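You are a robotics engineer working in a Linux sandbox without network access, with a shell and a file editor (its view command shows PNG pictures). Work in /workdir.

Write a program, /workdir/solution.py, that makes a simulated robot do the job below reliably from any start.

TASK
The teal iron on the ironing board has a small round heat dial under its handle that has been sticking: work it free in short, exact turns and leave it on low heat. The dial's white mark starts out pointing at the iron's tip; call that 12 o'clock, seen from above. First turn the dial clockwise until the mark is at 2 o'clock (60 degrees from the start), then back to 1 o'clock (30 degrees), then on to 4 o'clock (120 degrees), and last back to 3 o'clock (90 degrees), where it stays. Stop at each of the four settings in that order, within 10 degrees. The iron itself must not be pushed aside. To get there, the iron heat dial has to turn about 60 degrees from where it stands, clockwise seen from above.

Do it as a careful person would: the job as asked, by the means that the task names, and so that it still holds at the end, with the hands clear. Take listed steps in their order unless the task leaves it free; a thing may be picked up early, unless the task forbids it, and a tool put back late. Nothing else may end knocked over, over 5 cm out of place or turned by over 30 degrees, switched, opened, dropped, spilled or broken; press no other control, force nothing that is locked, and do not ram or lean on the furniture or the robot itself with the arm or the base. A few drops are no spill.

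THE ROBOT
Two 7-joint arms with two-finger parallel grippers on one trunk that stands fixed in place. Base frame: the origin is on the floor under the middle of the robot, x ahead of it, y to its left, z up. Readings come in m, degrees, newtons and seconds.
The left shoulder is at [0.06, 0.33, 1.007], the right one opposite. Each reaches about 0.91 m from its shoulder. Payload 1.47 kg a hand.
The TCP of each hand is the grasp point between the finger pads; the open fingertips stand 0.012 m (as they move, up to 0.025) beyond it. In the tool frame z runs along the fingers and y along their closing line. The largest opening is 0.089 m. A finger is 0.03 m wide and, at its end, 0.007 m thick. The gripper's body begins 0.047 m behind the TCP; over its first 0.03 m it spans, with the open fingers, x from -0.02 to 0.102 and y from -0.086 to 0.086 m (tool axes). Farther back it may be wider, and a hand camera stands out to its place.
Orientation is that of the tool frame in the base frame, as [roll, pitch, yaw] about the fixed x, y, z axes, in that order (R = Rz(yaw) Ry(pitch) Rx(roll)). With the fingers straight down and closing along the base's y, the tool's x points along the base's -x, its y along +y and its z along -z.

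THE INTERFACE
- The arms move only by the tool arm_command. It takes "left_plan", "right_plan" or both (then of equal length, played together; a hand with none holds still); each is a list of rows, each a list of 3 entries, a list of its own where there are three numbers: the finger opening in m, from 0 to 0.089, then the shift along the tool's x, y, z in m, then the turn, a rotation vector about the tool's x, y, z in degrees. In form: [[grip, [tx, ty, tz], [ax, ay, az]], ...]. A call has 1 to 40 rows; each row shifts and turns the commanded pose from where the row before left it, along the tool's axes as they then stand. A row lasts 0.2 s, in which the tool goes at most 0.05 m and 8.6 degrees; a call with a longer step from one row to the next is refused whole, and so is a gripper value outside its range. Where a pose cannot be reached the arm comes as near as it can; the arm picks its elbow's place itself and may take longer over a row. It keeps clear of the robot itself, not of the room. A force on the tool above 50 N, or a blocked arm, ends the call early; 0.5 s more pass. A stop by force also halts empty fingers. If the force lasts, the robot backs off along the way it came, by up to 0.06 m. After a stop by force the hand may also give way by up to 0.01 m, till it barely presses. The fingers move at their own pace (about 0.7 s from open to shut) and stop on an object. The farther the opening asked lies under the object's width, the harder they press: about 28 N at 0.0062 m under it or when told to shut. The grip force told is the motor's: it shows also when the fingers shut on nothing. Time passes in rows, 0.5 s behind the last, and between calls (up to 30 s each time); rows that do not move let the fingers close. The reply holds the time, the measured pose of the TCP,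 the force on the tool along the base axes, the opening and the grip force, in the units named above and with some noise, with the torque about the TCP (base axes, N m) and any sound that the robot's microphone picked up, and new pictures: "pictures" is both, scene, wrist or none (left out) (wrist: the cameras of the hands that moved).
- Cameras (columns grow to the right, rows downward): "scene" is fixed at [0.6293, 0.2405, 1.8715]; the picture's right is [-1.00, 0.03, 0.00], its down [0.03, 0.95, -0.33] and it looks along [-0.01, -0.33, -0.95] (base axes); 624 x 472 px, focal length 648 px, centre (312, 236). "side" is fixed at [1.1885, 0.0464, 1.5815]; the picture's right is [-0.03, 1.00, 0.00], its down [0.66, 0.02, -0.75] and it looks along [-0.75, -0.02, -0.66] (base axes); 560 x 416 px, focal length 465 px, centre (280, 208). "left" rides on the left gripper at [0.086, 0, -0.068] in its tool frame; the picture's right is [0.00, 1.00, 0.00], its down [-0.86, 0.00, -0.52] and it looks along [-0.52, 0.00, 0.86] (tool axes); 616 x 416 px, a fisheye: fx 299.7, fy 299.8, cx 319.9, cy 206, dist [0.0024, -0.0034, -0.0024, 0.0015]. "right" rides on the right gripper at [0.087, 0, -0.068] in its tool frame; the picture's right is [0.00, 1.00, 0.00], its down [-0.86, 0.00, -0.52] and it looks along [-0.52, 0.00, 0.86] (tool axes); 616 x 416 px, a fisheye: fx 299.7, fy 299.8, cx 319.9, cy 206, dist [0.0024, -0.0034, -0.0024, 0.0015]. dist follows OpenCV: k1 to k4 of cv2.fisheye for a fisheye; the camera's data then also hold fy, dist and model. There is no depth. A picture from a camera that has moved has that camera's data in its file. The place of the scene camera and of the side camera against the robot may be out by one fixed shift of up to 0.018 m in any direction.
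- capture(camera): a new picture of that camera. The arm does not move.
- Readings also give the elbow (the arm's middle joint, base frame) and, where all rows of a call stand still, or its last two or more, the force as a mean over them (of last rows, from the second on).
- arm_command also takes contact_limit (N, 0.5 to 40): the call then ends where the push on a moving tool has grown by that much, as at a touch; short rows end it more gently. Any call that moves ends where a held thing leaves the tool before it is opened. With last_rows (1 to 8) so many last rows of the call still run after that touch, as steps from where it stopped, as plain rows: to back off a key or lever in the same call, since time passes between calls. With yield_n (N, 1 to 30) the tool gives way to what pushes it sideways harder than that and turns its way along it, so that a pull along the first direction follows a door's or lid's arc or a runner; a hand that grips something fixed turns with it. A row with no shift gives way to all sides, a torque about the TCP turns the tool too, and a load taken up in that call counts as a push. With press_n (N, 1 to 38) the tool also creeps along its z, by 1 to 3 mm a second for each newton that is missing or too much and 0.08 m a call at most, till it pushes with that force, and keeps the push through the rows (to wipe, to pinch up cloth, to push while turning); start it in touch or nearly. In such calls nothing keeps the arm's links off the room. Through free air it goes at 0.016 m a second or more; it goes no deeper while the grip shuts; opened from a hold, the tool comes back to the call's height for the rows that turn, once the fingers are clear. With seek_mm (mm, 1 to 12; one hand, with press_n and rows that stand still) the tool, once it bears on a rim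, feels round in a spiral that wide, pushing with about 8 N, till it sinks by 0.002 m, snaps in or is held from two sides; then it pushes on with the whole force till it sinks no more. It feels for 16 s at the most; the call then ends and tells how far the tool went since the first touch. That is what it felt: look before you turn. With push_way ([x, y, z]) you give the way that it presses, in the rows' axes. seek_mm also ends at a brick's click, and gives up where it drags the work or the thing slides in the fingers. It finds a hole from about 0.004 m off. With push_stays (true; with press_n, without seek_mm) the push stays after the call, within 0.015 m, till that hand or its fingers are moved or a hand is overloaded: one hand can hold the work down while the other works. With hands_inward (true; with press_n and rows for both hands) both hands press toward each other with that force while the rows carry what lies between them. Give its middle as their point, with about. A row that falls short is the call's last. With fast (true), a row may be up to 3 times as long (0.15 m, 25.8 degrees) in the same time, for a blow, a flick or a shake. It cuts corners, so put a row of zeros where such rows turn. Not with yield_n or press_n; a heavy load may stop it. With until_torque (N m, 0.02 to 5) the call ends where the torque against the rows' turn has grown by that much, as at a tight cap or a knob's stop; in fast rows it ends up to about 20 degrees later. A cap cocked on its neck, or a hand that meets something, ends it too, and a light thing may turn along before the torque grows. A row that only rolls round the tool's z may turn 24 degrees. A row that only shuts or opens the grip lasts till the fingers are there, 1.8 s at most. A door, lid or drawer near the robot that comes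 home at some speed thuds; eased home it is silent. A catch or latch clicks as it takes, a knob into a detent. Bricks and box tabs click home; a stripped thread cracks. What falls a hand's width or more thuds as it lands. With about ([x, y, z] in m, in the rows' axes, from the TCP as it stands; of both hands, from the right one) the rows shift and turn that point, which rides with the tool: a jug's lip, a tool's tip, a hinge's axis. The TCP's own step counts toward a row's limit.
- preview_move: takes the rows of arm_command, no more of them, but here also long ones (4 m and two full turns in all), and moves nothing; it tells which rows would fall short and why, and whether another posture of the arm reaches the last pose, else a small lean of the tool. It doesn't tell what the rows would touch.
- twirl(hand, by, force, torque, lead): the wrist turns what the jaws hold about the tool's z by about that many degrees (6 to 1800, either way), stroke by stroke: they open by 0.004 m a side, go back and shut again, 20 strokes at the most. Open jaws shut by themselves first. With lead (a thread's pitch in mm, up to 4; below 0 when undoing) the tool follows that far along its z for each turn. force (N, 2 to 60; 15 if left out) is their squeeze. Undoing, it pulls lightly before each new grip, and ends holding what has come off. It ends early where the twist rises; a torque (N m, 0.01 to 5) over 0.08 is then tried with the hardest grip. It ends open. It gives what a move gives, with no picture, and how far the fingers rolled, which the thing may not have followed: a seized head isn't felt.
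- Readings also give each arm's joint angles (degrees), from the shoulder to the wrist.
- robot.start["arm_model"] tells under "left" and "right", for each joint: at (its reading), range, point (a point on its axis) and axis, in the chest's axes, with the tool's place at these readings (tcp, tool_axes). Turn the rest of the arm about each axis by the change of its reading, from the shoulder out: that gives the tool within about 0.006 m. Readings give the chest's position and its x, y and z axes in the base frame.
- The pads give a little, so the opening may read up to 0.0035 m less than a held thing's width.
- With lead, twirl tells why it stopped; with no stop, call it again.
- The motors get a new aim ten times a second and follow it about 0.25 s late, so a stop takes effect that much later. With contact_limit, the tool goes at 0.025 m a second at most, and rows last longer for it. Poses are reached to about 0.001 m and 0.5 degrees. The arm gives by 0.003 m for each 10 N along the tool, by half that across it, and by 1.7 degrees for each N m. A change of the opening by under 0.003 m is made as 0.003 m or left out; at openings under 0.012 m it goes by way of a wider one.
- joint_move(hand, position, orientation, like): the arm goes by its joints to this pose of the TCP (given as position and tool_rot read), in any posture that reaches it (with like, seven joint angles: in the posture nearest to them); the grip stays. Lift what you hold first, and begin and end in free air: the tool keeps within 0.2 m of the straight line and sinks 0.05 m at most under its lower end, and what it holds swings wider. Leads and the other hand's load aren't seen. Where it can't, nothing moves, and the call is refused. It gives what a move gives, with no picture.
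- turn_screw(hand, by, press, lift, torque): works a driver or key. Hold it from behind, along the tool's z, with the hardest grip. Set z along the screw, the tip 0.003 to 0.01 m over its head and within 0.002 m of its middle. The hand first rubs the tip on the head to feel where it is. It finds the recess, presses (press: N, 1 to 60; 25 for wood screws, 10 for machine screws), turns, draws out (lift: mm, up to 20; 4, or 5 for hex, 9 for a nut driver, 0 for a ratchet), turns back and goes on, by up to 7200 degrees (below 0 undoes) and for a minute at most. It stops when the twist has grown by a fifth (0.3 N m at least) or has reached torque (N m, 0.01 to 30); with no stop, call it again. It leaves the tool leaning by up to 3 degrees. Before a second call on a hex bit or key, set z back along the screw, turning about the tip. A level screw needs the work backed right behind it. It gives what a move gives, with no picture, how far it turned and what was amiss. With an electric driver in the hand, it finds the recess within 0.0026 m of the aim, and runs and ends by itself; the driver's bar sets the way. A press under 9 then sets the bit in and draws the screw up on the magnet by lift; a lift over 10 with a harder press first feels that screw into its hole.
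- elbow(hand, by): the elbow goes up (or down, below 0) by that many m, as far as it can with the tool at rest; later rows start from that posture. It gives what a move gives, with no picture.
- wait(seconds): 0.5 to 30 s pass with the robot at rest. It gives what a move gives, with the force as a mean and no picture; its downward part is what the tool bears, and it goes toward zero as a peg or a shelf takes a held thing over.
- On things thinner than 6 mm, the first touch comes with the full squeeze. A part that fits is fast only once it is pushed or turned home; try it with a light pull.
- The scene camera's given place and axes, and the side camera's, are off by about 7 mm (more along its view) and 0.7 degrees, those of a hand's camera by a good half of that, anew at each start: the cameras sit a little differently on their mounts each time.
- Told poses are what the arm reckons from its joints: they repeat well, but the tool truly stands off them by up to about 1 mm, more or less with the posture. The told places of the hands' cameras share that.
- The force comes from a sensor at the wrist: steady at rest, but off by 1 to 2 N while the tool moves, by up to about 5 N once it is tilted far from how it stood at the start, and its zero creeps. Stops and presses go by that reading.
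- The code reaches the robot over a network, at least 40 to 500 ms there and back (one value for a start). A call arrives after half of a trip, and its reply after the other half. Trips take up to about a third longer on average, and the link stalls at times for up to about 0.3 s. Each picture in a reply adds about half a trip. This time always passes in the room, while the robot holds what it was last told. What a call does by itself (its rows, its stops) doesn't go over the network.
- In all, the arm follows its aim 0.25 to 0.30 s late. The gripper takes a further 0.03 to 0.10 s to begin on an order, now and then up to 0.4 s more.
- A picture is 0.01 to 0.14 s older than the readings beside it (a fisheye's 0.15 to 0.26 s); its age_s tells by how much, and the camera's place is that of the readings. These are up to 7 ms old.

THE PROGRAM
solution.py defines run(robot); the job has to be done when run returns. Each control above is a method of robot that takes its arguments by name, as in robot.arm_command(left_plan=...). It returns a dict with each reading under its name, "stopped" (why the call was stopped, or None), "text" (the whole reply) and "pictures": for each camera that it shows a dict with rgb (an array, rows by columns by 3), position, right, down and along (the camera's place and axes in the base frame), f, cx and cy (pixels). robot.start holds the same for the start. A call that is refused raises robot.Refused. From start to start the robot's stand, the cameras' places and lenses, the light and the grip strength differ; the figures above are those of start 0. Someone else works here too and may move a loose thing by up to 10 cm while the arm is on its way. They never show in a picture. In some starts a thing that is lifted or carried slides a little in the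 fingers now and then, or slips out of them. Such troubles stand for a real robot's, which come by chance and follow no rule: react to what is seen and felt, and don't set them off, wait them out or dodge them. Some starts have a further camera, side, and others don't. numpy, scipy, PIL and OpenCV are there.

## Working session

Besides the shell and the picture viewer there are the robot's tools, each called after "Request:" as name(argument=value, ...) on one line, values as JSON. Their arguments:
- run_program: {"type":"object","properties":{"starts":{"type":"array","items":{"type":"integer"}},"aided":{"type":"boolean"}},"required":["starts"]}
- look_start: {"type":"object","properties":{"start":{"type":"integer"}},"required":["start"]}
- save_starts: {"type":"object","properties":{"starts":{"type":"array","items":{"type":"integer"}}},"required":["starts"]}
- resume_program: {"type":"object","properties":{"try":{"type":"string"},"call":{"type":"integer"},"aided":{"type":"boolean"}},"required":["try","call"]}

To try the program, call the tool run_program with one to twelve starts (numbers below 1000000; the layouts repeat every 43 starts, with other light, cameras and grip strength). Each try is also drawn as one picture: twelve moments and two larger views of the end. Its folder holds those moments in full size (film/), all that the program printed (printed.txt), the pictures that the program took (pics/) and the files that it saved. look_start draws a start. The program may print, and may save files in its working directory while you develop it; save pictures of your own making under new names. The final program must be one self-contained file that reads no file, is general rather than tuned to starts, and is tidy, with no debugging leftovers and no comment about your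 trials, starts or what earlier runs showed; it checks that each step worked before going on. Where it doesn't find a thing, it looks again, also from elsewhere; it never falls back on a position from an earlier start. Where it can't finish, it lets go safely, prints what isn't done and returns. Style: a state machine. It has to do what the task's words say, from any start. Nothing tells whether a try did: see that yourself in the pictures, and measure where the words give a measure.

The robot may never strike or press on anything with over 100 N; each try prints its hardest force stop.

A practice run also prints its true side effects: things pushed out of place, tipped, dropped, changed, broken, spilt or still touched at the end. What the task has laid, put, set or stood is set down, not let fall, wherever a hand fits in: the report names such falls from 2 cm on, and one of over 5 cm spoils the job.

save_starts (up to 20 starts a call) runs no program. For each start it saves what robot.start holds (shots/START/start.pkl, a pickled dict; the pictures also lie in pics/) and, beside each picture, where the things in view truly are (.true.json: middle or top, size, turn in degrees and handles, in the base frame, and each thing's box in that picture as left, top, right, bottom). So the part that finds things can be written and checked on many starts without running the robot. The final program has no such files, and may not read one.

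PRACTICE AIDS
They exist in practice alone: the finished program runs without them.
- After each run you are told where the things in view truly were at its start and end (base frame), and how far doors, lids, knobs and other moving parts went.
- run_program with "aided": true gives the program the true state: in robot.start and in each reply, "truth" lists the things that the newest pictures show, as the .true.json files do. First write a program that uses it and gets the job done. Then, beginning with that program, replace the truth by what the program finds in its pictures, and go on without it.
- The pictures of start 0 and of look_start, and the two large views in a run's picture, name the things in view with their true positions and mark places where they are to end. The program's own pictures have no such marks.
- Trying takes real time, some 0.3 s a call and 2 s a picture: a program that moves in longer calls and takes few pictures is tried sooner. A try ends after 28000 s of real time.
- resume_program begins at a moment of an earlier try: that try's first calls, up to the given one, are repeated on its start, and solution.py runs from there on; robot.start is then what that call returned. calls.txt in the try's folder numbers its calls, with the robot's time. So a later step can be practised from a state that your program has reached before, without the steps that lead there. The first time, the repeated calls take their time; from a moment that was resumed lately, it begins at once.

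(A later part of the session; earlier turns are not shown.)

```bash
cd /workdir && wc -l solution.py && cat solution.py
```

```text
544 solution.py
"""Work the iron's heat dial through its four settings and leave it on the last.

The hand comes in level from the iron's side, pinches the dial under the handle
and swings about the dial's axis in short strokes. After each stroke it lets go
and reads the white mark with its camera. Lengths are in m, angles in degrees.
"""
import itertools
from dataclasses import dataclass

import cv2
import numpy as np
from scipy.optimize import least_squares, minimize
from scipy.spatial.transform import Rotation

# The job: clockwise from the iron's tip, seen from above.
SETTINGS = (60.0, 30.0, 120.0, 90.0)
TOLERANCE = 4.0
STOP_SECONDS = 2.0
REGRIP_ANGLES = (15.0, 45.0, 75.0, 105.0)  # between the hours, so never on a setting

# The iron's shape from the middle of the dial's top: toward the tip, aside, up.
BODY = np.array([(-0.125, 0.052, -0.075), (-0.06, 0.057, -0.075), (0.02, 0.052, -0.075),
                 (0.09, 0.033, -0.075), (0.155, 0.002, -0.075), (0.145, 0.002, -0.05),
                 (-0.12, 0.03, -0.008), (0.0, 0.027, -0.008), (0.06, 0.012, -0.01)])
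HANDLE = np.array([(-0.105, 0, -0.005), (-0.103, 0, 0.025), (-0.07, 0, 0.05),
                   (0.0, 0, 0.047), (0.06, 0, 0.043), (0.085, 0, -0.015)])
HANDLE_RADIUS = 0.015
DIAL_RADIUS = 0.0204
DIAL_TOP_RADIUS = 0.0195
DIAL_HEIGHT = 0.0062
MARK_RADII = np.linspace(0.009, 0.017, 9)

# How the hand works under the handle.
DIP = 2.0                   # of the fingers below the level
GRIP_DEPTH = 0.014          # of the dial's axis beyond the TCP
TOUCH_HEIGHT = 0.0082       # of the TCP over the dial's top as the fingers meet the body
CLEARANCE = 0.0022          # under the fingers: half their play between body and handle
SWING_LIMITS = (-24, 20)    # from square to the iron, before the hand nears a post
LONGEST_STROKE = 35.0
WIDE, LOOSE, TIGHT = 0.089, 0.05, 0.034
LOOKOUT = (0.25, 0.076, 30.0)  # a station: back from the dial, over its top, dip
STATIONS = ((0.15, 0.056, 20.0), (0.09, 0.0105, DIP), (0.055, 0.0105, DIP))

# The robot.
ELBOW_UP = [10.0, 10.0, -15.0, 120.0, 90.0, 45.0, -110.0]
JOINT_MARGIN = 6.0
HAND_LENGTH = 0.25
REACH = 0.91
# Straight stretches of a finger's outline in its hand's camera, from one end to
# the other, each as (tool x, outward from the pad, back from the fingertip).
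FINGER_EDGES = (((0.0157, 0.0028, 0.0), (0.0157, 0.005, 0.0), 3),
                ((-0.011, -0.0001, -0.001), (0.011, -0.0001, -0.001), 12),
                ((-0.0147, -0.0001, 0.033), (-0.0147, -0.0001, 0.006), 12),
                ((0.0157, 0.0068, 0.0015), (0.0157, 0.0068, 0.011), 6))
FINGER_OFFSET = np.array([0.0015, 0.0, -0.0015])

UP = np.array([0.0, 0.0, 1.0])


class Setback(Exception):
    """A step did not work."""


# ---------------------------------------------------------------- geometry

def unit(vectors):
    return vectors / np.linalg.norm(vectors, axis=-1, keepdims=True)


def wrap(angle):
    return (angle + 180.0) % 360.0 - 180.0


def direction(heading):
    """Level unit vectors for headings, counted anticlockwise from the base's x."""
    angle = np.radians(heading)
    return np.stack([np.cos(angle), np.sin(angle), np.zeros_like(angle)], axis=-1)


def heading_of(vector):
    return np.degrees(np.arctan2(vector[1], vector[0]))


def turn_matrix(turn):
    return Rotation.from_rotvec(turn, degrees=True).as_matrix()


def turn_vector(matrix):
    return Rotation.from_matrix(matrix).as_rotvec(degrees=True)


def cube(half, step):
    """A grid of shifts that fills a cube."""
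    line = np.arange(-half, half + step / 2, step)
    return np.stack(np.meshgrid(line, line, line), axis=-1).reshape(-1, 3)


@dataclass
class Pose:
    place: np.ndarray
    axes: np.ndarray

    @classmethod
    def facing(cls, point, heading, back, rise, dip):
        """The tool `back` short of a point and `rise` over it, with its camera on top."""
        ahead = direction(heading)
        sine, cosine = np.sin(np.radians(dip)), np.cos(np.radians(dip))
        x, z = sine * ahead + cosine * UP, cosine * ahead - sine * UP
        return cls(point - back * ahead + rise * UP, np.column_stack([x, np.cross(z, x), z]))

    def then(self, inner):
        return Pose(self.place + self.axes @ inner.place, self.axes @ inner.axes)

    def seen_from(self, outer):
        return Pose(outer.axes.T @ (self.place - outer.place), outer.axes.T @ self.axes)

    def toward(self, other, share):
        return Pose(self.place + share * (other.place - self.place),
                    self.axes @ turn_matrix(share * turn_vector(self.axes.T @ other.axes)))


@dataclass
class Iron:
    dial: np.ndarray  # the middle of the dial's top
    tip: float        # the heading of the tip

    def points(self, local):
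        return self.dial + local @ turn_matrix(self.tip * UP).T


# ------------------------------------------------------------------ vision

class View:
    """A picture with the pose of its camera."""

    def __init__(self, picture, pose=None):
        self.rgb = picture["rgb"].astype(np.float32)
        told = np.column_stack([picture[axis] for axis in ("right", "down", "along")])
        self.pose = pose or Pose(np.array(picture["position"]), told)
        self.focal = np.array([picture["f"], picture.get("fy", picture["f"])])
        self.middle = np.array([picture["cx"], picture["cy"]])
        self.fisheye = picture["dist"] if picture.get("model") == "fisheye" else None

    def _radius(self, angle):
        if self.fisheye is None:
            return np.tan(np.minimum(angle, 1.4))
        return angle * np.polyval([*self.fisheye[::-1], 1.0], np.minimum(angle, 1.5) ** 2)

    def project(self, points):
        local = (points - self.pose.place) @ self.pose.axes
        aside = np.linalg.norm(local[..., :2], axis=-1, keepdims=True) + 1e-12
        radius = self._radius(np.arctan2(aside, local[..., 2:]))
        return self.middle + self.focal * local[..., :2] / aside * radius

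    def ray(self, pixel):
        flat = (pixel - self.middle) / self.focal
        radius = np.linalg.norm(flat) + 1e-12
        angles = np.linspace(0.0, 1.4, 400)
        angle = np.interp(radius, self._radius(angles), angles)
        return self.pose.axes @ np.append(flat / radius * np.sin(angle), np.cos(angle))

    def outline(self, points, tangents):
        """The pixels of an outline, and its normals, to the left of the tangents."""
        pixels = self.project(points)
        along = unit(self.project(points + 1e-4 * tangents) - pixels)
        return pixels, along[..., ::-1] * [1, -1]


def sample(image, pixels):
    return cv2.remap(image, pixels.astype(np.float32), None, cv2.INTER_LINEAR,
                     borderMode=cv2.BORDER_REPLICATE)


def best_shift(view, image, points, tangents, shifts, span):
    """The shift of an outline that leaves the image brightest outside against inside."""
    normals = view.outline(points, tangents)[1] * span
    pixels = view.project(points + shifts[:, None])
    contrast = sample(image, pixels + normals) - sample(image, pixels - normals)
    return shifts[contrast.mean(axis=1).argmax()]


def find_edges(image, pixels, normals, reach):
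    """Where the image rises most steeply along each normal, and by how much."""
    steps = np.arange(-reach - 2, reach + 2.01, 0.25)
    lines = pixels[:, None] + steps[:, None] * normals[:, None]
    beside = normals[:, None, ::-1] * [1, -1]
    profiles = np.mean([sample(image, lines + k * beside) for k in (-1, 0, 1)], axis=0)
    rise = profiles[:, 8:] - profiles[:, :-8]
    around = rise[:, 4:-4].argmax(axis=1)[:, None] + np.arange(9)
    peaks = np.take_along_axis(rise, around, axis=1)
    weights = np.maximum(peaks - 0.6 * peaks[:, 4:5], 0) + 1e-9
    offsets = (steps[4:-4][around] * weights).sum(axis=1) / weights.sum(axis=1)
    return pixels + offsets[:, None] * normals, peaks[:, 4]


def fit_outlines(images, outlines, stiffness):
    """Fit the unknowns of `outlines(unknowns)`, one outline an image, to their edges.

    The unknowns start at zero, and `stiffness` draws each of them back there.
    Returns them with the share of the outlines that then lies on a clear edge.
    """
    unknowns = np.zeros(len(stiffness))
    for reach in (5, 3, 2):
        lines = outlines(unknowns)
        found = [find_edges(image, *line, reach) for image, line in zip(images, lines)]
        edges, rises = map(np.concatenate, zip(*found))
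        normals = np.concatenate([line[1] for line in lines])
        weights = np.clip(rises / 20.0, 0.0, 1.0)

        def misses(trial):
            pixels = np.concatenate([line[0] for line in outlines(trial)])
            return ((pixels - edges) * normals).sum(axis=1)

        unknowns = least_squares(lambda trial: np.append(misses(trial) * weights, trial * stiffness),
                                 unknowns, loss="soft_l1", f_scale=0.3).x
    return unknowns, np.mean((np.abs(misses(unknowns)) < 1.2) & (rises > 5.0))


def finger_outline(gap):
    """Points and tangents on both fingers in the tool frame; the tips move on an arc."""
    tip = np.sqrt(0.055 ** 2 - (gap / 2 - 0.009) ** 2) - 0.03
    points, tangents = [], []
    for side, (first, last, count) in itertools.product((1, -1), FINGER_EDGES):
        edge = np.linspace(first, last, count) * [1, side, -1]
        points.append(edge + [0, side * gap / 2, tip] + FINGER_OFFSET)
        tangents.append(np.tile(side * unit(edge[-1] - edge[0]), (count, 1)))
    return np.concatenate(points), np.concatenate(tangents)


def calibrate_mount(views, gaps):
    """The camera's true pose in the tool frame, from views of the fingers in that frame."""
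    greys = [view.rgb.mean(axis=2) for view in views]
    fingers = [finger_outline(gap) for gap in gaps]
    told = views[0].pose
    shift = best_shift(views[0], np.log(greys[0] + 10), *fingers[0], cube(0.0195, 0.0015), 3.0)

    def mount(change):
        return Pose(told.place - shift + change[:3] / 1000, turn_matrix(change[3:]) @ told.axes)

    def outlines(change):
        for view in views:
            view.pose = mount(change)
        return [view.outline(*finger) for view, finger in zip(views, fingers)]

    change, support = fit_outlines(greys, outlines, np.array([0, 0, 0, 0.5, 0.5, 0.5]))
    if support < 0.8:
        raise Setback("the fingers' outline is unclear in the hand's camera")
    return mount(change)


def teal_mask(rgb):
    smooth = cv2.GaussianBlur(rgb, (0, 0), 1.0)
    level = smooth.mean(axis=2)
    pale = ((level > np.percentile(level, 80)) & (smooth.max(axis=2) < 250)
            & (smooth[..., 0] > 0.8 * smooth[..., 1]))
    white = np.median(smooth[pale], axis=0) if pale.any() else np.ones(3)
    red, green, blue = np.moveaxis(smooth * white.mean() / white, 2, 0)
    tint = green - red
    return ((tint > 0.13 * green + 4) & (np.abs(blue - green) < 0.55 * tint)).astype(np.uint8)


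def overlap(view, mask, iron):
    """How well the iron's body, less its handle, covers the teal around it: 0 to 1."""
    body = view.project(iron.points(np.concatenate([BODY, BODY * [1, -1, 1]])))
    pad = 0.3 * np.ptp(body, axis=0).max()
    size = mask.shape[::-1]
    low = np.clip(body.min(axis=0) - pad, 0, size).astype(int)
    high = np.clip(body.max(axis=0) + pad, 0, size).astype(int)
    teal = mask[low[1]:high[1], low[0]:high[0]]
    if not teal.any():
        return 0.0
    drawn = np.zeros_like(teal)
    cv2.fillConvexPoly(drawn, cv2.convexHull(np.int32((body - low) * 16)), 1, shift=4)
    handle = iron.points(HANDLE)
    width = 2 * HANDLE_RADIUS * view.focal[0] / np.linalg.norm(handle[3] - view.pose.place)
    cv2.polylines(drawn, [np.int32((view.project(handle) - low) * 16)], False, 0,
                  int(np.clip(width, 1, 200)), shift=4)
    return np.count_nonzero(drawn & teal) / np.count_nonzero(drawn | teal)


def teal_spots(views, masks):
    """Places for a teal thing: by a patch's size, and where the rays of two patches meet."""
    rays, spots = [], []
    for view, mask in zip(views, masks):
        _, _, stats, middles = cv2.connectedComponentsWithStats(mask)
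        areas = stats[1:, cv2.CC_STAT_AREA]
        for index in np.argsort(-areas)[:3]:
            if areas[index] > 80:
                ray = view.ray(middles[index + 1])
                rays.append((view.pose.place, ray))
                spots.append(view.pose.place + ray * view.focal[0] * np.sqrt(0.016 / areas[index]))
    for (eye, ray), (other_eye, other_ray) in itertools.combinations(rays, 2):
        depths = np.linalg.lstsq(np.column_stack([ray, -other_ray]), other_eye - eye, rcond=None)[0]
        ends = eye + depths[0] * ray, other_eye + depths[1] * other_ray
        if depths.min() > 0.1 and np.linalg.norm(ends[0] - ends[1]) < 0.06:
            spots.append(np.mean(ends, axis=0))
    return spots


def locate_iron(views, least_overlap):
    """The iron's pose to about a centimetre; None unless two views, or the only one, agree."""
    masks = [teal_mask(view.rgb) for view in views]

    def overlaps(iron):
        return [overlap(view, mask, iron) for view, mask in zip(views, masks)]

    def polish(rough):
        def changed(change):
            return Iron(rough.dial + 0.015 * change[:3], rough.tip + 10 * change[3])

        options = {"initial_simplex": np.vstack([np.zeros(4), np.eye(4)]), "xatol": 0.02, "fatol": 1e-3}
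        return changed(minimize(lambda change: -sum(overlaps(changed(change))), np.zeros(4),
                                method="Nelder-Mead", options=options).x)

    spots = teal_spots(views, masks)
    if not spots:
        return None
    rough = [max((Iron(spot + 0.035 * UP, tip) for spot in spots), key=lambda iron: sum(overlaps(iron)))
             for tip in np.arange(0.0, 360.0, 30.0)]
    rough.sort(key=lambda iron: -sum(overlaps(iron)))
    best = polish(max(map(polish, rough[:5]), key=lambda iron: sum(overlaps(iron))))
    return best if min(sorted(overlaps(best))[-2:]) > least_overlap else None


def dial_outline(dial, eye):
    """Points and tangents on the near half of the dial's foot and the far half of its top."""
    facing = heading_of(eye - dial)
    near = direction(facing + np.linspace(-75, 75, 26))
    far = direction(facing + np.linspace(100, 260, 26))
    points = np.concatenate([DIAL_RADIUS * near - DIAL_HEIGHT * UP, DIAL_TOP_RADIUS * far])
    return dial + points, np.cross(np.concatenate([near, far]), UP)


def locate_dial(view, expected, search=0.0, height_known=False):
    """The middle of the dial's top near where it is expected: it is the least red thing there."""
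    red = np.ascontiguousarray(view.rgb[..., 0])
    if search:
        shifts = cube(search, search / 12)
        paleness = np.minimum(red / (view.rgb[..., 1] + 5), 0.75)
        expected = expected + best_shift(view, paleness, *dial_outline(expected, view.pose.place), shifts, 2.5)
    change, support = fit_outlines(
        [red], lambda shift: [view.outline(*dial_outline(expected + shift / 1000, view.pose.place))],
        np.array([0, 0, 100.0 if height_known else 0]))
    if support < 0.6:
        raise Setback("the dial is not to be seen where it should be")
    return expected + change / 1000


def mark_heading(view, dial):
    """The heading in which the dial's white mark points."""
    headings = np.arange(0.0, 360.0, 1.0)
    spokes = dial + MARK_RADII[:, None] * direction(headings)[:, None]
    red, green, _ = np.moveaxis(sample(view.rgb, view.project(spokes)), 2, 0)
    whiteness = (red / (green + 5)).mean(axis=1)
    around = whiteness.argmax() + np.arange(-20, 21)
    peak = whiteness[around % 360]
    floor = np.median(whiteness)
    if peak.max() - floor < 0.2:
        raise Setback("the dial's mark is not to be seen")
    return np.average(around, weights=np.maximum(peak - (peak.max() + floor) / 2, 0))


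# --------------------------------------------------------------------- arm

class Arm:
    """One arm: its last readings, the pose that it is told to hold, and its camera."""

    def __init__(self, robot, side):
        self.robot, self.side = robot, side
        self.reply = robot.start
        self.aim = self.pose
        self.grip = WIDE
        self.mount = None
        self.model = robot.start["arm_model"][side]
        self.chest = Pose(np.array(robot.start["chest position"]), np.array(robot.start["chest axes"]).T)
        self.shoulder = self.chest.place + self.chest.axes @ self.model["point"][1]

    def reading(self, name):
        return self.reply[f"{self.side}_{name}"]

    @property
    def pose(self):
        turn = Rotation.from_euler("xyz", self.reading("tool_rot"), degrees=True)
        return Pose(np.array(self.reading("position")), turn.as_matrix())

    def follow(self, poses, grip=None, **limits):
        """Go through the poses, one a row, and settle. False if a limit ended the move."""
        self.grip = grip or self.grip
        rows = []
        for pose in [*poses, poses[-1], poses[-1]]:
            step = pose.seen_from(self.aim)
            rows.append([self.grip, step.place.tolist(), turn_vector(step.axes).tolist()])
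            self.aim = pose
        self.reply = self.robot.arm_command(**{f"{self.side}_plan": rows}, **limits)
        if self.reply["stopped"]:
            self.aim = self.pose
            return False
        if np.linalg.norm(self.pose.place - self.aim.place) > 0.006:
            raise Setback("the arm fell short of its pose")
        self.aim = self.aim.toward(self.pose, 0.3)
        return True

    def line(self, goal, step=0.025):
        whole = goal.seen_from(self.aim)
        count = int(max(np.linalg.norm(whole.place) / step, np.linalg.norm(turn_vector(whole.axes)) / 5)) + 1
        return [self.aim.toward(goal, share) for share in np.linspace(0, 1, count + 1)[1:]]

    def go(self, goal, grip=None, **limits):
        if not self.follow(self.line(goal), grip, **limits):
            raise Setback(f"the hand met something: {self.reply['stopped']}")

    def travel(self, goal):
        """Go by the joints, into a posture with the elbow and wrist above the hand."""
        angles = Rotation.from_matrix(goal.axes).as_euler("xyz", degrees=True)
        self.reply = self.robot.joint_move(hand=self.side, position=goal.place.tolist(),
                                           orientation=angles.tolist(), like=ELBOW_UP)
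        self.aim = self.pose
        if self.reply["stopped"] or np.linalg.norm(self.aim.place - goal.place) > 0.01:
            raise Setback("the arm did not get to its lookout")

    def set_grip(self, grip):
        self.go(self.aim, grip)

    def picture(self):
        return self.robot.capture(camera=self.side)["pictures"][self.side]

    def look(self):
        return View(self.picture(), self.pose.then(self.mount))

    def _tool_at(self, joints):
        tool = Pose(np.array(self.model["tcp"]), np.array(self.model["tool_axes"]).T)
        links = zip(self.model["axis"], self.model["point"], joints - self.model["at"])
        for axis, point, angle in reversed(list(links)):
            turn = turn_matrix(angle * np.array(axis))
            tool = Pose(point - turn @ point, turn).then(tool)
        return self.chest.then(tool)

    def reachable(self, poses):
        """How many of the poses, in turn, the arm reaches without changing its posture."""
        joints = np.array(self.reading("joint angles"))
        low, high = np.array(self.model["range"]).T
        for count, pose in enumerate(poses):
            def misses(trial):
                miss = self._tool_at(trial).seen_from(pose)
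                return np.concatenate([1000 * miss.place, 4 * turn_vector(miss.axes), 0.01 * (trial - joints)])

            fit = least_squares(misses, joints, max_nfev=20)
            joints = fit.x
            if np.abs(fit.fun[:6]).max() > 0.5 or np.minimum(joints - low, high - joints).min() < JOINT_MARGIN:
                return count
        return len(poses)


# ----------------------------------------------------------- state machine

class DialJob:
    """Each state is a method that does one step, checks it and returns the next state."""

    MOST_SETBACKS = 6
    MOST_STROKES = 24

    def __init__(self, robot):
        self.robot = robot
        self.arms = [Arm(robot, side) for side in ("left", "right")]
        self.arm = None             # the one that does the work
        self.iron = None
        self.heading = None         # of the fingers
        self.headings = None        # the least and greatest that the hand can swing to
        self.height = None          # of the TCP over the dial's top
        self.near_iron = False      # the hand is between the lookout and the dial
        self.inside = False         # the fingers are under the handle
        self.twelve = None          # the mark's heading at 12 o'clock, from the tip's
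        self.home = None            # the dial's place at the first grip
        self.angle = 0.0            # of the dial, as last read
        self.goal = None            # of the stroke under way
        self.settings = list(SETTINGS)
        self.setbacks = self.strokes = 0

    def run(self):
        state = self.find_iron
        while state:
            try:
                state = state()
            except (Setback, self.robot.Refused) as setback:
                print(f"{state.__name__}: {setback}")
                self.setbacks += 1
                state = self.after_setback(state)

    def after_setback(self, state):
        if state == self.give_up:
            return None
        return self.recover if self.setbacks < self.MOST_SETBACKS else self.give_up

    # Finding the iron and getting to it

    def find_iron(self):
        cameras = list(self.robot.start["pictures"])
        pictures = self.robot.start["pictures"].values()
        if self.setbacks:
            pictures = [self.robot.capture(camera=name)["pictures"][name] for name in cameras]
        self.iron = locate_iron([View(picture) for picture in pictures], 0.5)
        return self.go_to_lookout if self.iron else self.look_around

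    def look_around(self):
        """Raise the hands' cameras and turn them to either side."""
        for yaw in (0.0, 35.0, -35.0):
            views = [View(self.robot.capture(camera="scene")["pictures"]["scene"])]
            for arm in self.arms:
                rest = arm.aim
                turn = turn_matrix(yaw * UP) @ turn_matrix([0.0, -20.0, 0.0])
                arm.go(Pose(rest.place + 0.04 * UP, turn @ rest.axes))
                views.append(View(arm.picture()))
                arm.go(rest)
            self.iron = locate_iron(views, 0.45)
            if self.iron:
                return self.go_to_lookout
        raise Setback("the iron is not to be seen")

    def go_to_lookout(self):
        """Take the hand and the iron's side that leave the wrist nearest to its shoulder."""
        def stretch(choice):
            arm, heading = choice
            return np.linalg.norm(self.iron.dial - HAND_LENGTH * direction(heading) - arm.shoulder)

        arms = [self.arm] if self.arm else self.arms
        arm, self.heading = min(itertools.product(arms, (self.iron.tip + 90, self.iron.tip - 90)), key=stretch)
        if np.linalg.norm(self.iron.dial - arm.shoulder) > REACH + 0.03:
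            raise Setback("the iron is out of reach")
        back, rise, dip = LOOKOUT
        arm.travel(self.station(back, rise + 0.05, dip))
        self.arm = arm
        arm.go(self.station(*LOOKOUT), contact_limit=None)
        return self.sight_dial if arm.mount else self.calibrate

    def calibrate(self):
        """Find how the camera sits on the hand, from the fingers against the board."""
        views, gaps = [], []
        for grip in (WIDE, LOOSE):
            self.arm.set_grip(grip)
            picture = self.arm.picture()
            views.append(View(picture, View(picture).pose.seen_from(self.arm.pose)))
            gaps.append(self.arm.reading("finger_gap"))
        self.arm.mount = calibrate_mount(views, gaps)
        return self.sight_dial
```

```bash
cd /workdir && ls && ls runs && ls runs/006_start1 && cat lib_dev.py | head -150
```

```text
cal.pkl
cal.py
cal2.pkl
cal2.py
cal3.py
camlib.py
chk.py
coarse.py
geo.py
ik.py
lib_dev.py
mont.py
pics
runs
shots
solution.py
start0
summ.py
vis.py
z.py
003_start1
004_start0
004_start1
005_start0
006_start1
006_start2
006_start3
006_start4
006_start5
006_start6
006_start7
calls.txt
film
film.png
pics
printed.txt
solution.py
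views.pkl
import numpy as np, pickle, json
from scipy.spatial.transform import Rotation as Rot
np.set_printoptions(suppress=True,precision=4,linewidth=160)
def tool_R(az,dip):
    a,d=np.radians([az,dip])
    z=np.array([np.cos(d)*np.cos(a),np.cos(d)*np.sin(a),-np.sin(d)])
    x=np.array([np.sin(d)*np.cos(a),np.sin(d)*np.sin(a),np.cos(d)])
    return np.column_stack([x,np.cross(z,x),z])
def rpy(R): return [float(v) for v in Rot.from_matrix(R).as_euler('xyz',degrees=True)]
def pose(r,h='left'):
    return np.array(r[h+'_position']),Rot.from_euler('xyz',r[h+'_tool_rot'],degrees=True).as_matrix()
def rows_to(p0,R0,p1,R1,grip,step=0.03,turn=6):
    rv=Rot.from_matrix(R0.T@R1).as_rotvec()
    n=max(1,int(np.ceil(max(np.linalg.norm(p1-p0)/step,np.degrees(np.linalg.norm(rv))/turn))))
    rows=[]
    for i in range(n):
        Ri=R0@Rot.from_rotvec(rv*i/n).as_matrix()
        rows.append([grip,[float(v) for v in Ri.T@(p1-p0)/n],[float(v) for v in np.degrees(rv)/n]])
    return rows
```

```bash
cd /workdir && cat runs/006_start1/solution.py && cat runs/006_start1/printed.txt | head -80 && cat runs/006_start1/calls.txt | head -30
```

```text
import numpy as np, pickle, json
from scipy.spatial.transform import Rotation as Rot
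np.set_printoptions(suppress=True,precision=4,linewidth=160)
def tool_R(az,dip):
    a,d=np.radians([az,dip])
    z=np.array([np.cos(d)*np.cos(a),np.cos(d)*np.sin(a),-np.sin(d)])
    x=np.array([np.sin(d)*np.cos(a),np.sin(d)*np.sin(a),np.cos(d)])
    return np.column_stack([x,np.cross(z,x),z])
def rpy(R): return [float(v) for v in Rot.from_matrix(R).as_euler('xyz',degrees=True)]
def pose(r,h='left'):
    return np.array(r[h+'_position']),Rot.from_euler('xyz',r[h+'_tool_rot'],degrees=True).as_matrix()
def rows_to(p0,R0,p1,R1,grip,step=0.03,turn=6):
    rv=Rot.from_matrix(R0.T@R1).as_rotvec()
    n=max(1,int(np.ceil(max(np.linalg.norm(p1-p0)/step,np.degrees(np.linalg.norm(rv))/turn))))
    rows=[]
    for i in range(n):
        Ri=R0@Rot.from_rotvec(rv*i/n).as_matrix()
        rows.append([grip,[float(v) for v in Ri.T@(p1-p0)/n],[float(v) for v in np.degrees(rv)/n]])
    return rows
UP=np.array([0,0,1.])
DIP=2
def run(robot):
    s=robot.start
    T={t['name']:t for t in s['truth']}
    c=np.array(T['iron heat dial']['centre'])
    pics=[]
    R=tool_R(-45,30); p=c-0.25*np.array([0.707,-0.707,0]); p[2]=1.06
    r=robot.joint_move(hand='left',position=[float(v) for v in p],orientation=rpy(R),like=[10,10,-15,120,90,45,-110])
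    cmd=(p,R)
    def send(rows,tag,pic='none',**k):
        nonlocal r
        r=robot.arm_command(left_plan=rows,pictures=pic,**k)
        r['tag']=tag
        pics.append(r)
    def log():
        p,R=pose(r)
        tr={t['name']:t for t in r.get('truth',[])}
        print('%-7s'%r['tag'],'t %.1f'%r['clock'],'err',((p-cmd[0])*1000).round(1),np.degrees(Rot.from_matrix(R@cmd[1].T).as_rotvec()).round(1),'z',p[2],'F',r['left_ft_force'],r['left_moment'],r['left_finger_gap'],r['left_grip_force'],np.round(r['left_joint angles']).astype(int),(r['stopped'] or '')[:60],tr.get('iron heat dial',{}).get('now'),tr.get('iron heat dial',{}).get('centre'),tr.get('iron',{}).get('yaw'))
    def go(p,R,grip,tag,pic='none',step=0.03,**k):
        nonlocal cmd
        send(rows_to(*cmd,p,R,grip,step=step)+[[grip,[0,0,0],[0,0,0]]]*2,tag,pic,**k)
        cmd=pose(r) if r['stopped'] else (p,R)
        log()
    def at(az,back,z,dip=DIP):
        R=tool_R(az,dip); p=c-back*R[:,2]; p[2]=z
        return p,R
    def swing(deg,grip,tag,piv,pic='none',**k):
        nonlocal cmd
        p,R=cmd; n=int(np.ceil(abs(deg)/3))
        send([[grip,[0,0,0],[float(v) for v in R.T@UP*deg/n]]]*n+[[grip,[0,0,0],[0,0,0]]]*3,tag,pic,about=[float(v) for v in R.T@(piv-p)],**k)
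        Q=Rot.from_rotvec(UP*np.radians(deg)).as_matrix()
        cmd=pose(r) if r['stopped'] else (piv+Q@(p-piv),Q@R)
        log()
    p=c-0.25*np.array([0.707,-0.707,0]); p[2]=1.02
    for g in (0.089,0.05):
        go(p,R,g,'fingers','wrist')
    O=0.049;G=0.034
    go(*at(-45,0.15,1.0,20),O,'far','wrist')
    go(*at(-45,0.10,0.956),O,'front','wrist')
    go(*at(-45,0.05,0.956),O,'near','wrist')
    go(*at(-45,0.014,0.956),O,'in','wrist',contact_limit=2)
    go(*at(-45,0.014,0.968),O,'up','none',step=0.0007,contact_limit=1.5)
    go(*at(-45,0.014,0.956),O,'mid')
    go(*at(-45,0.014,0.945),O,'down','none',step=0.0007,contact_limit=1.5)
    z=r['left_position'][2]+0.0018
    go(*at(-45,0.014,z),O,'mid')
    pv=robot.preview_move(left_plan=[[O,[0,0,0],[float(v) for v in cmd[1].T@UP*3]]]*12,about=[0,0,0.014]); print(pv)
    az=-45; dial=0
    for start,stops in [(-45,[15]),(-32,[45]),(-47,[60,30,45]),(-32,[75]),(-32,[105]),(-47,[120,90])]:
        if start!=az: swing(start-az,O,'back',c,'wrist',contact_limit=2); az=start
        go(*cmd,G,'grip','wrist')
        for t in stops:
            swing(dial-t,G,'to%d'%t,c,'wrist'); az+=dial-t; dial=t
        go(*cmd,O,'open','wrist')
    swing(-45-az,O,'back',c,'wrist',contact_limit=2)
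    go(*at(-45,0.06,z),O,'out','wrist')
    go(*at(-45,0.15,1.0,20),O,'far','wrist')
    pickle.dump(pics,open('views.pkl','wb'))
fingers t 4.1 err [-0.5  0.   0.1] [-0.   0.  -0.2] z 1.0201 F [0.4, -0.5, 0.4] [0.07, 0.06, 0.01] 0.0889 0.0 [  -6   -8   -3  134   81   45 -112]  0.0 [0.758, 0.112, 0.939] 45.0
fingers t 6.0 err [-0.4  0.   0.2] [-0.   0.  -0.2] z 1.0202 F [0.4, -0.2, 0.3] [0.05, 0.05, -0.01] 0.0502 0.0 [  -6   -8   -3  134   81   45 -112]  0.0 [0.758, 0.112, 0.939] 45.0
far     t 8.1 err [-0.2 -0.3 -0.3] [0.  0.1 0.1] z 0.9997 F [0.4, -0.3, 0.1] [0.03, 0.03, -0.02] 0.0502 0.0 [   0    8    2  122  105   42 -128]  0.0 [0.758, 0.112, 0.939] 45.0
front   t 10.0 err [ 0.1 -0.1  0. ] [-0.1 -0.  -0.1] z 0.956 F [0.3, -0.4, 0.4] [0.05, 0.04, 0.0] 0.0502 0.1 [  -3   22    3  120  127   62 -152]  0.0 [0.758, 0.112, 0.939] 45.0
near    t 11.6 err [ 0.  -0.1  0. ] [-0.   0.  -0.1] z 0.956 F [0.3, -0.3, 0.5] [0.05, 0.04, 0.0] 0.0502 0.0 [   1   28    4  111  130   58 -151]  0.0 [0.758, 0.112, 0.939] 45.0
in      t 14.3 err [ 0.2 -0.3  0.2] [-0.   0.  -0.1] z 0.9562 F [0.4, -0.4, 0.1] [0.01, 0.02, -0.02] 0.0502 0.1 [   3   32    5  104  131   54 -151]  0.0 [0.758, 0.112, 0.939] 45.0
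up      t 16.2 err [0. 0. 0.] [0. 0. 0.] z 0.957 F [0.1, -0.2, -0.6] [0.06, 0.02, -0.02] 0.0502 0.0 [   3   32    5  104  131   54 -151] stopped in row 5 (left hand): the force on the tool changed  0.0 [0.758, 0.112, 0.939] 45.0
mid     t 17.6 err [ 0.1 -0.2 -0.1] [-0.  0.  0.] z 0.9559 F [0.5, -0.4, 0.2] [0.02, 0.02, -0.02] 0.0502 0.1 [   3   32    5  104  131   54 -151]  0.0 [0.758, 0.112, 0.939] 45.0
down    t 20.3 err [0. 0. 0.] [0. 0. 0.] z 0.9522 F [0.6, -0.4, 1.6] [0.05, 0.01, -0.04] 0.0502 0.0 [   3   33    5  104  131   54 -151] stopped in row 10 (left hand): the force on the tool changed 0.0 [0.758, 0.112, 0.939] 45.0
mid     t 21.6 err [-0.   0.  -0.4] [-0.  0.  0.] z 0.9536 F [0.4, -0.2, 0.2] [0.01, 0.01, -0.02] 0.0502 0.1 [   3   33    5  104  131   54 -151]  0.0 [0.758, 0.112, 0.939] 45.0
{'stopped': None, 'text': 'left hand would fall short: row 10, 11, 12 (row 10: joint 5, 7 at its end (1 is at the shoulder); short by 0.002 m and 3.0 degrees; another posture of the arm reaches the last pose)', 'left hand would fall short': 'row 10, 11, 12 (row 10: joint 5, 7 at its end (1 is at the shoulder); short by 0.002 m and 3.0 degrees; another posture of the arm reaches the last pose)', 'truth': [{'name': 'iron heat dial', 'centre': [0.758, 0.112, 0.939], 'handles': [[0.758, 0.112, 0.94]], 'moves': 'turns', 'axis': [0.0, 0.0, -1.0], 'pivot': [0.758, 0.112, 0.934], 'now': 0.0, 'shut_open': [0.0, 270.0]}, {'name': 'iron', 'centre': [0.748, 0.101, 0.936], 'size': [0.28, 0.115, 0.151], 'yaw': 45.0, 'tilt': 0, 'foot_top_z': [0.86, 1.012], 'handles': [[0.754, 0.108, 0.989]]}], 'pictures': {}}
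grip    t 23.4 err [-0.  -0.1 -0.4] [-0.   0.  -0.1] z 0.9536 F [0.4, -0.3, 0.3] [0.02, -0.03, -0.05] 0.0407 27.5 [   3   33    5  104  131   54 -151]  0.0 [0.758, 0.112, 0.939] 45.0
to15    t 25.9 err [-0.2 -0.  -0.3] [0.3 0.3 0.1] z 0.9537 F [1.0, -0.2, 0.2] [0.05, 0.06, -0.01] 0.0407 27.6 [   0   39    3   95  111   64 -138]  14.8 [0.758, 0.111, 0.939] 45.0
open    t 27.6 err [-0.2 -0.  -0.5] [-0.1 -0.1  0.1] z 0.9535 F [0.3, -0.3, 0.4] [0.05, 0.02, -0.01] 0.049 0.1 [   0   39    3   95  111   65 -139]  14.8 [0.758, 0.111, 0.939] 45.0
back    t 31.0 err [-0.7 -0.4  0.3] [-0.1 -0.1 -0.2] z 0.9543 F [0.4, -0.3, 0.3] [0.02, 0.04, -0.01] 0.049 0.0 [   7   30    6  108  153   48 -164]  14.8 [0.758, 0.111, 0.939] 45.0
grip    t 33.2 err [-0.6 -0.3  0.2] [-0.2 -0.  -0.2] z 0.9542 F [0.5, -0.3, 0.4] [0.03, 0.08, -0.01] 0.0403 27.7 [   7   30    6  108  152   48 -164]  15.0 [0.758, 0.111, 0.939] 45.0
to45    t 36.7 err [-0.2  0.1  0.2] [ 0.1  0.4 -0.2] z 0.9542 F [0.9, -0.1, 0.8] [0.02, 0.01, -0.02] 0.0403 27.7 [   0   40    2   93  108   66 -137]  45.1 [0.758, 0.111, 0.939] 45.0
open    t 38.4 err [-0.2  0.1  0.2] [ 0.1  0.4 -0.2] z 0.9542 F [0.4, -0.5, 0.4] [0.05, 0.02, -0.02] 0.0486 0.1 [   0   40    2   93  108   66 -137]  45.1 [0.758, 0.111, 0.939] 45.0
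back    t 40.9 err [-0.5  0.5 -0.4] [-0.   0.2  0.1] z 0.9536 F [0.3, -0.4, 0.4] [0.04, 0.02, 0.0] 0.0486 0.2 [   2   33    5  103  128   55 -149]  45.1 [0.758, 0.111, 0.939] 45.0
grip    t 43.1 err [-0.6  0.4 -0.4] [-0.1  0.1  0. ] z 0.9536 F [0.2, -0.2, 0.6] [0.06, 0.04, -0.03] 0.0407 27.7 [   2   33    5  103  128   55 -149]  44.6 [0.758, 0.111, 0.939] 45.0
to60    t 45.5 err [-0.3  0.4 -0.4] [0.  0.2 0.1] z 0.9536 F [0.6, -0.4, 0.1] [0.0, 0.01, -0.02] 0.0407 27.7 [  -1   40    3   93  109   66 -137]  59.5 [0.758, 0.111, 0.939] 45.0
to30    t 49.0 err [-0.5  0.2 -0.4] [0.1 0.2 0.1] z 0.9536 F [0.1, -0.7, 0.4] [0.03, 0.09, -0.03] 0.0407 27.1 [   7   30    6  108  153   47 -165]  29.5 [0.758, 0.112, 0.939] 45.0
to45    t 51.4 err [-0.7  0.3 -0.4] [0.1 0.3 0.3] z 0.9536 F [0.8, 0.3, 0.5] [0.08, 0.1, 0.02] 0.0407 27.6 [   2   33    5  104  128   55 -149]  44.2 [0.758, 0.111, 0.939] 45.0
open    t 53.1 err [-0.7 -0.2 -0. ] [ 0.1  0.3 -0.2] z 0.954 F [0.6, -0.4, 0.4] [0.03, 0.03, -0.04] 0.049 0.0 [   2   33    5  103  128   55 -149]  44.4 [0.758, 0.111, 0.939] 45.0
back    t 55.6 err [-0.4  0.1 -0.1] [ 0.   0.2 -0.2] z 0.9539 F [0.4, -0.4, 0.2] [0.02, 0.01, 0.01] 0.049 0.0 [   7   30    6  108  152   48 -164]  44.4 [0.758, 0.111, 0.939] 45.0
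grip    t 57.8 err [-0.3  0.1 -0.1] [ 0.   0.2 -0.2] z 0.9539 F [0.3, -0.3, 0.4] [0.02, 0.12, 0.01] 0.0399 27.8 [   7   30    6  108  152   48 -164]  44.5 [0.758, 0.111, 0.939] 45.0
to75    t 61.3 err [-0.2  0.  -0.1] [ 0.1  0.3 -0.2] z 0.9539 F [1.2, -0.2, 0.8] [0.08, 0.06, 0.01] 0.0399 27.3 [  -2   40    5   93  108   65 -137]  74.3 [0.758, 0.111, 0.939] 45.0
open    t 63.0 err [-0.2  0.  -0. ] [ 0.1  0.3 -0.1] z 0.954 F [0.2, -0.5, 0.1] [0.02, 0.0, 0.0] 0.0498 0.1 [  -2   40    5   93  108   65 -137]  74.3 [0.758, 0.111, 0.939] 45.0
back    t 66.5 err [-0.7 -0.3 -0. ] [-0.1  0.1  0.1] z 0.954 F [0.4, -0.3, 0.6] [0.04, 0.07, 0.0] 0.0498 0.0 [   5   30    8  108  153   47 -166]  74.3 [0.758, 0.111, 0.939] 45.0
grip    t 68.7 err [-0.8 -0.2 -0.2] [-0.1  0.2  0.1] z 0.9538 F [0.5, -0.5, 0.5] [0.03, 0.09, 0.01] 0.0407 27.0 [   5   30    8  108  153   47 -166]  74.3 [0.758, 0.111, 0.939] 45.0
to105   t 72.1 err [-0.4  0.3 -0.5] [0.  0.3 0.3] z 0.9535 F [1.3, -0.4, 0.6] [0.07, 0.02, 0.0] 0.0407 27.6 [  -2   40    5   94  108   65 -137]  104.1 [0.758, 0.111, 0.939] 45.0
open    t 73.8 err [-0.3  0.3 -0.5] [ 0.   0.3 -0.1] z 0.9535 F [0.3, -0.6, 0.3] [0.04, 0.01, -0.01] 0.049 0.1 [  -2   40    5   93  108   66 -137]  104.1 [0.758, 0.111, 0.939] 45.0
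back    t 76.3 err [ 0.  -0.1  0.1] [-0.2  0.1 -0.2] z 0.9541 F [0.3, -0.6, 0.5] [0.05, 0.03, 0.02] 0.049 0.1 [   0   34    7  103  127   55 -150]  104.1 [0.758, 0.111, 0.939] 45.0
grip    t 77.9 err [-0.1 -0.2 -0. ] [-0.2  0.1 -0.3] z 0.954 F [0.2, -0.5, 0.5] [0.08, 0.12, 0.02] 0.0399 27.4 [   0   34    7  103  127   55 -150]  104.0 [0.758, 0.111, 0.939] 45.0
to120   t 80.4 err [-0.4 -0.5 -0.1] [0.1 0.3 0.1] z 0.9539 F [1.1, -0.3, 0.7] [0.08, 0.02, -0.01] 0.0399 27.4 [  -2   40    5   93  108   65 -137]  118.7 [0.758, 0.111, 0.939] 45.0
to90    t 83.9 err [-0.4 -0.4 -0.4] [-0.  -0.1  0.2] z 0.9536 F [0.1, -1.1, 0.4] [0.02, 0.0, -0.04] 0.0399 27.0 [   5   30    8  108  153   47 -166]  88.7 [0.758, 0.111, 0.939] 45.0
open    t 85.6 err [-0.2  0.2 -0. ] [-0.  -0.1  0.1] z 0.954 F [0.4, -0.3, 0.4] [0.03, 0.04, -0.01] 0.0498 0.0 [   5   30    8  108  153   47 -166]  89.6 [0.758, 0.111, 0.939] 45.0
back    t 88.0 err [-0.5  0.2 -0.2] [-0.   0.   0.2] z 0.9538 F [0.4, -0.5, 0.4] [0.04, 0.03, 0.0] 0.0498 0.1 [   1   33    8  104  131   53 -152]  89.6 [0.758, 0.111, 0.939] 45.0
out     t 89.8 err [-0.4  0.3 -0.3] [-0.   0.   0.2] z 0.9537 F [0.4, -0.3, 0.5] [0.04, 0.04, -0.01] 0.0498 0.1 [  -2   27    6  113  129   58 -153]  89.6 [0.758, 0.111, 0.939] 45.0
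far     t 91.8 err [-0.3  0.2 -0.1] [0.2 0.1 0.2] z 0.9999 F [0.4, -0.4, 0.5] [0.06, 0.06, 0.0] 0.0498 0.0 [  -2    8    4  122  105   42 -128]  89.6 [0.758, 0.111, 0.939] 45.0
1 2.5 s joint_move
2 4.1 s arm_command
3 6.0 s arm_command
4 8.1 s arm_command
5 10.0 s arm_command
6 11.6 s arm_command
7 14.3 s arm_command
8 16.2 s arm_command
9 17.6 s arm_command
10 20.3 s arm_command
11 21.6 s arm_command
12 21.9 s preview_move
13 23.4 s arm_command
14 25.9 s arm_command
15 27.6 s arm_command
16 31.0 s arm_command
17 33.2 s arm_command
18 36.7 s arm_command
19 38.4 s arm_command
20 40.9 s arm_command
21 43.1 s arm_command
22 45.5 s arm_command
23 49.0 s arm_command
24 51.4 s arm_command
25 53.1 s arm_command
26 55.6 s arm_command
27 57.8 s arm_command
28 61.3 s arm_command
29 63.0 s arm_command
30 66.5 s arm_command
```

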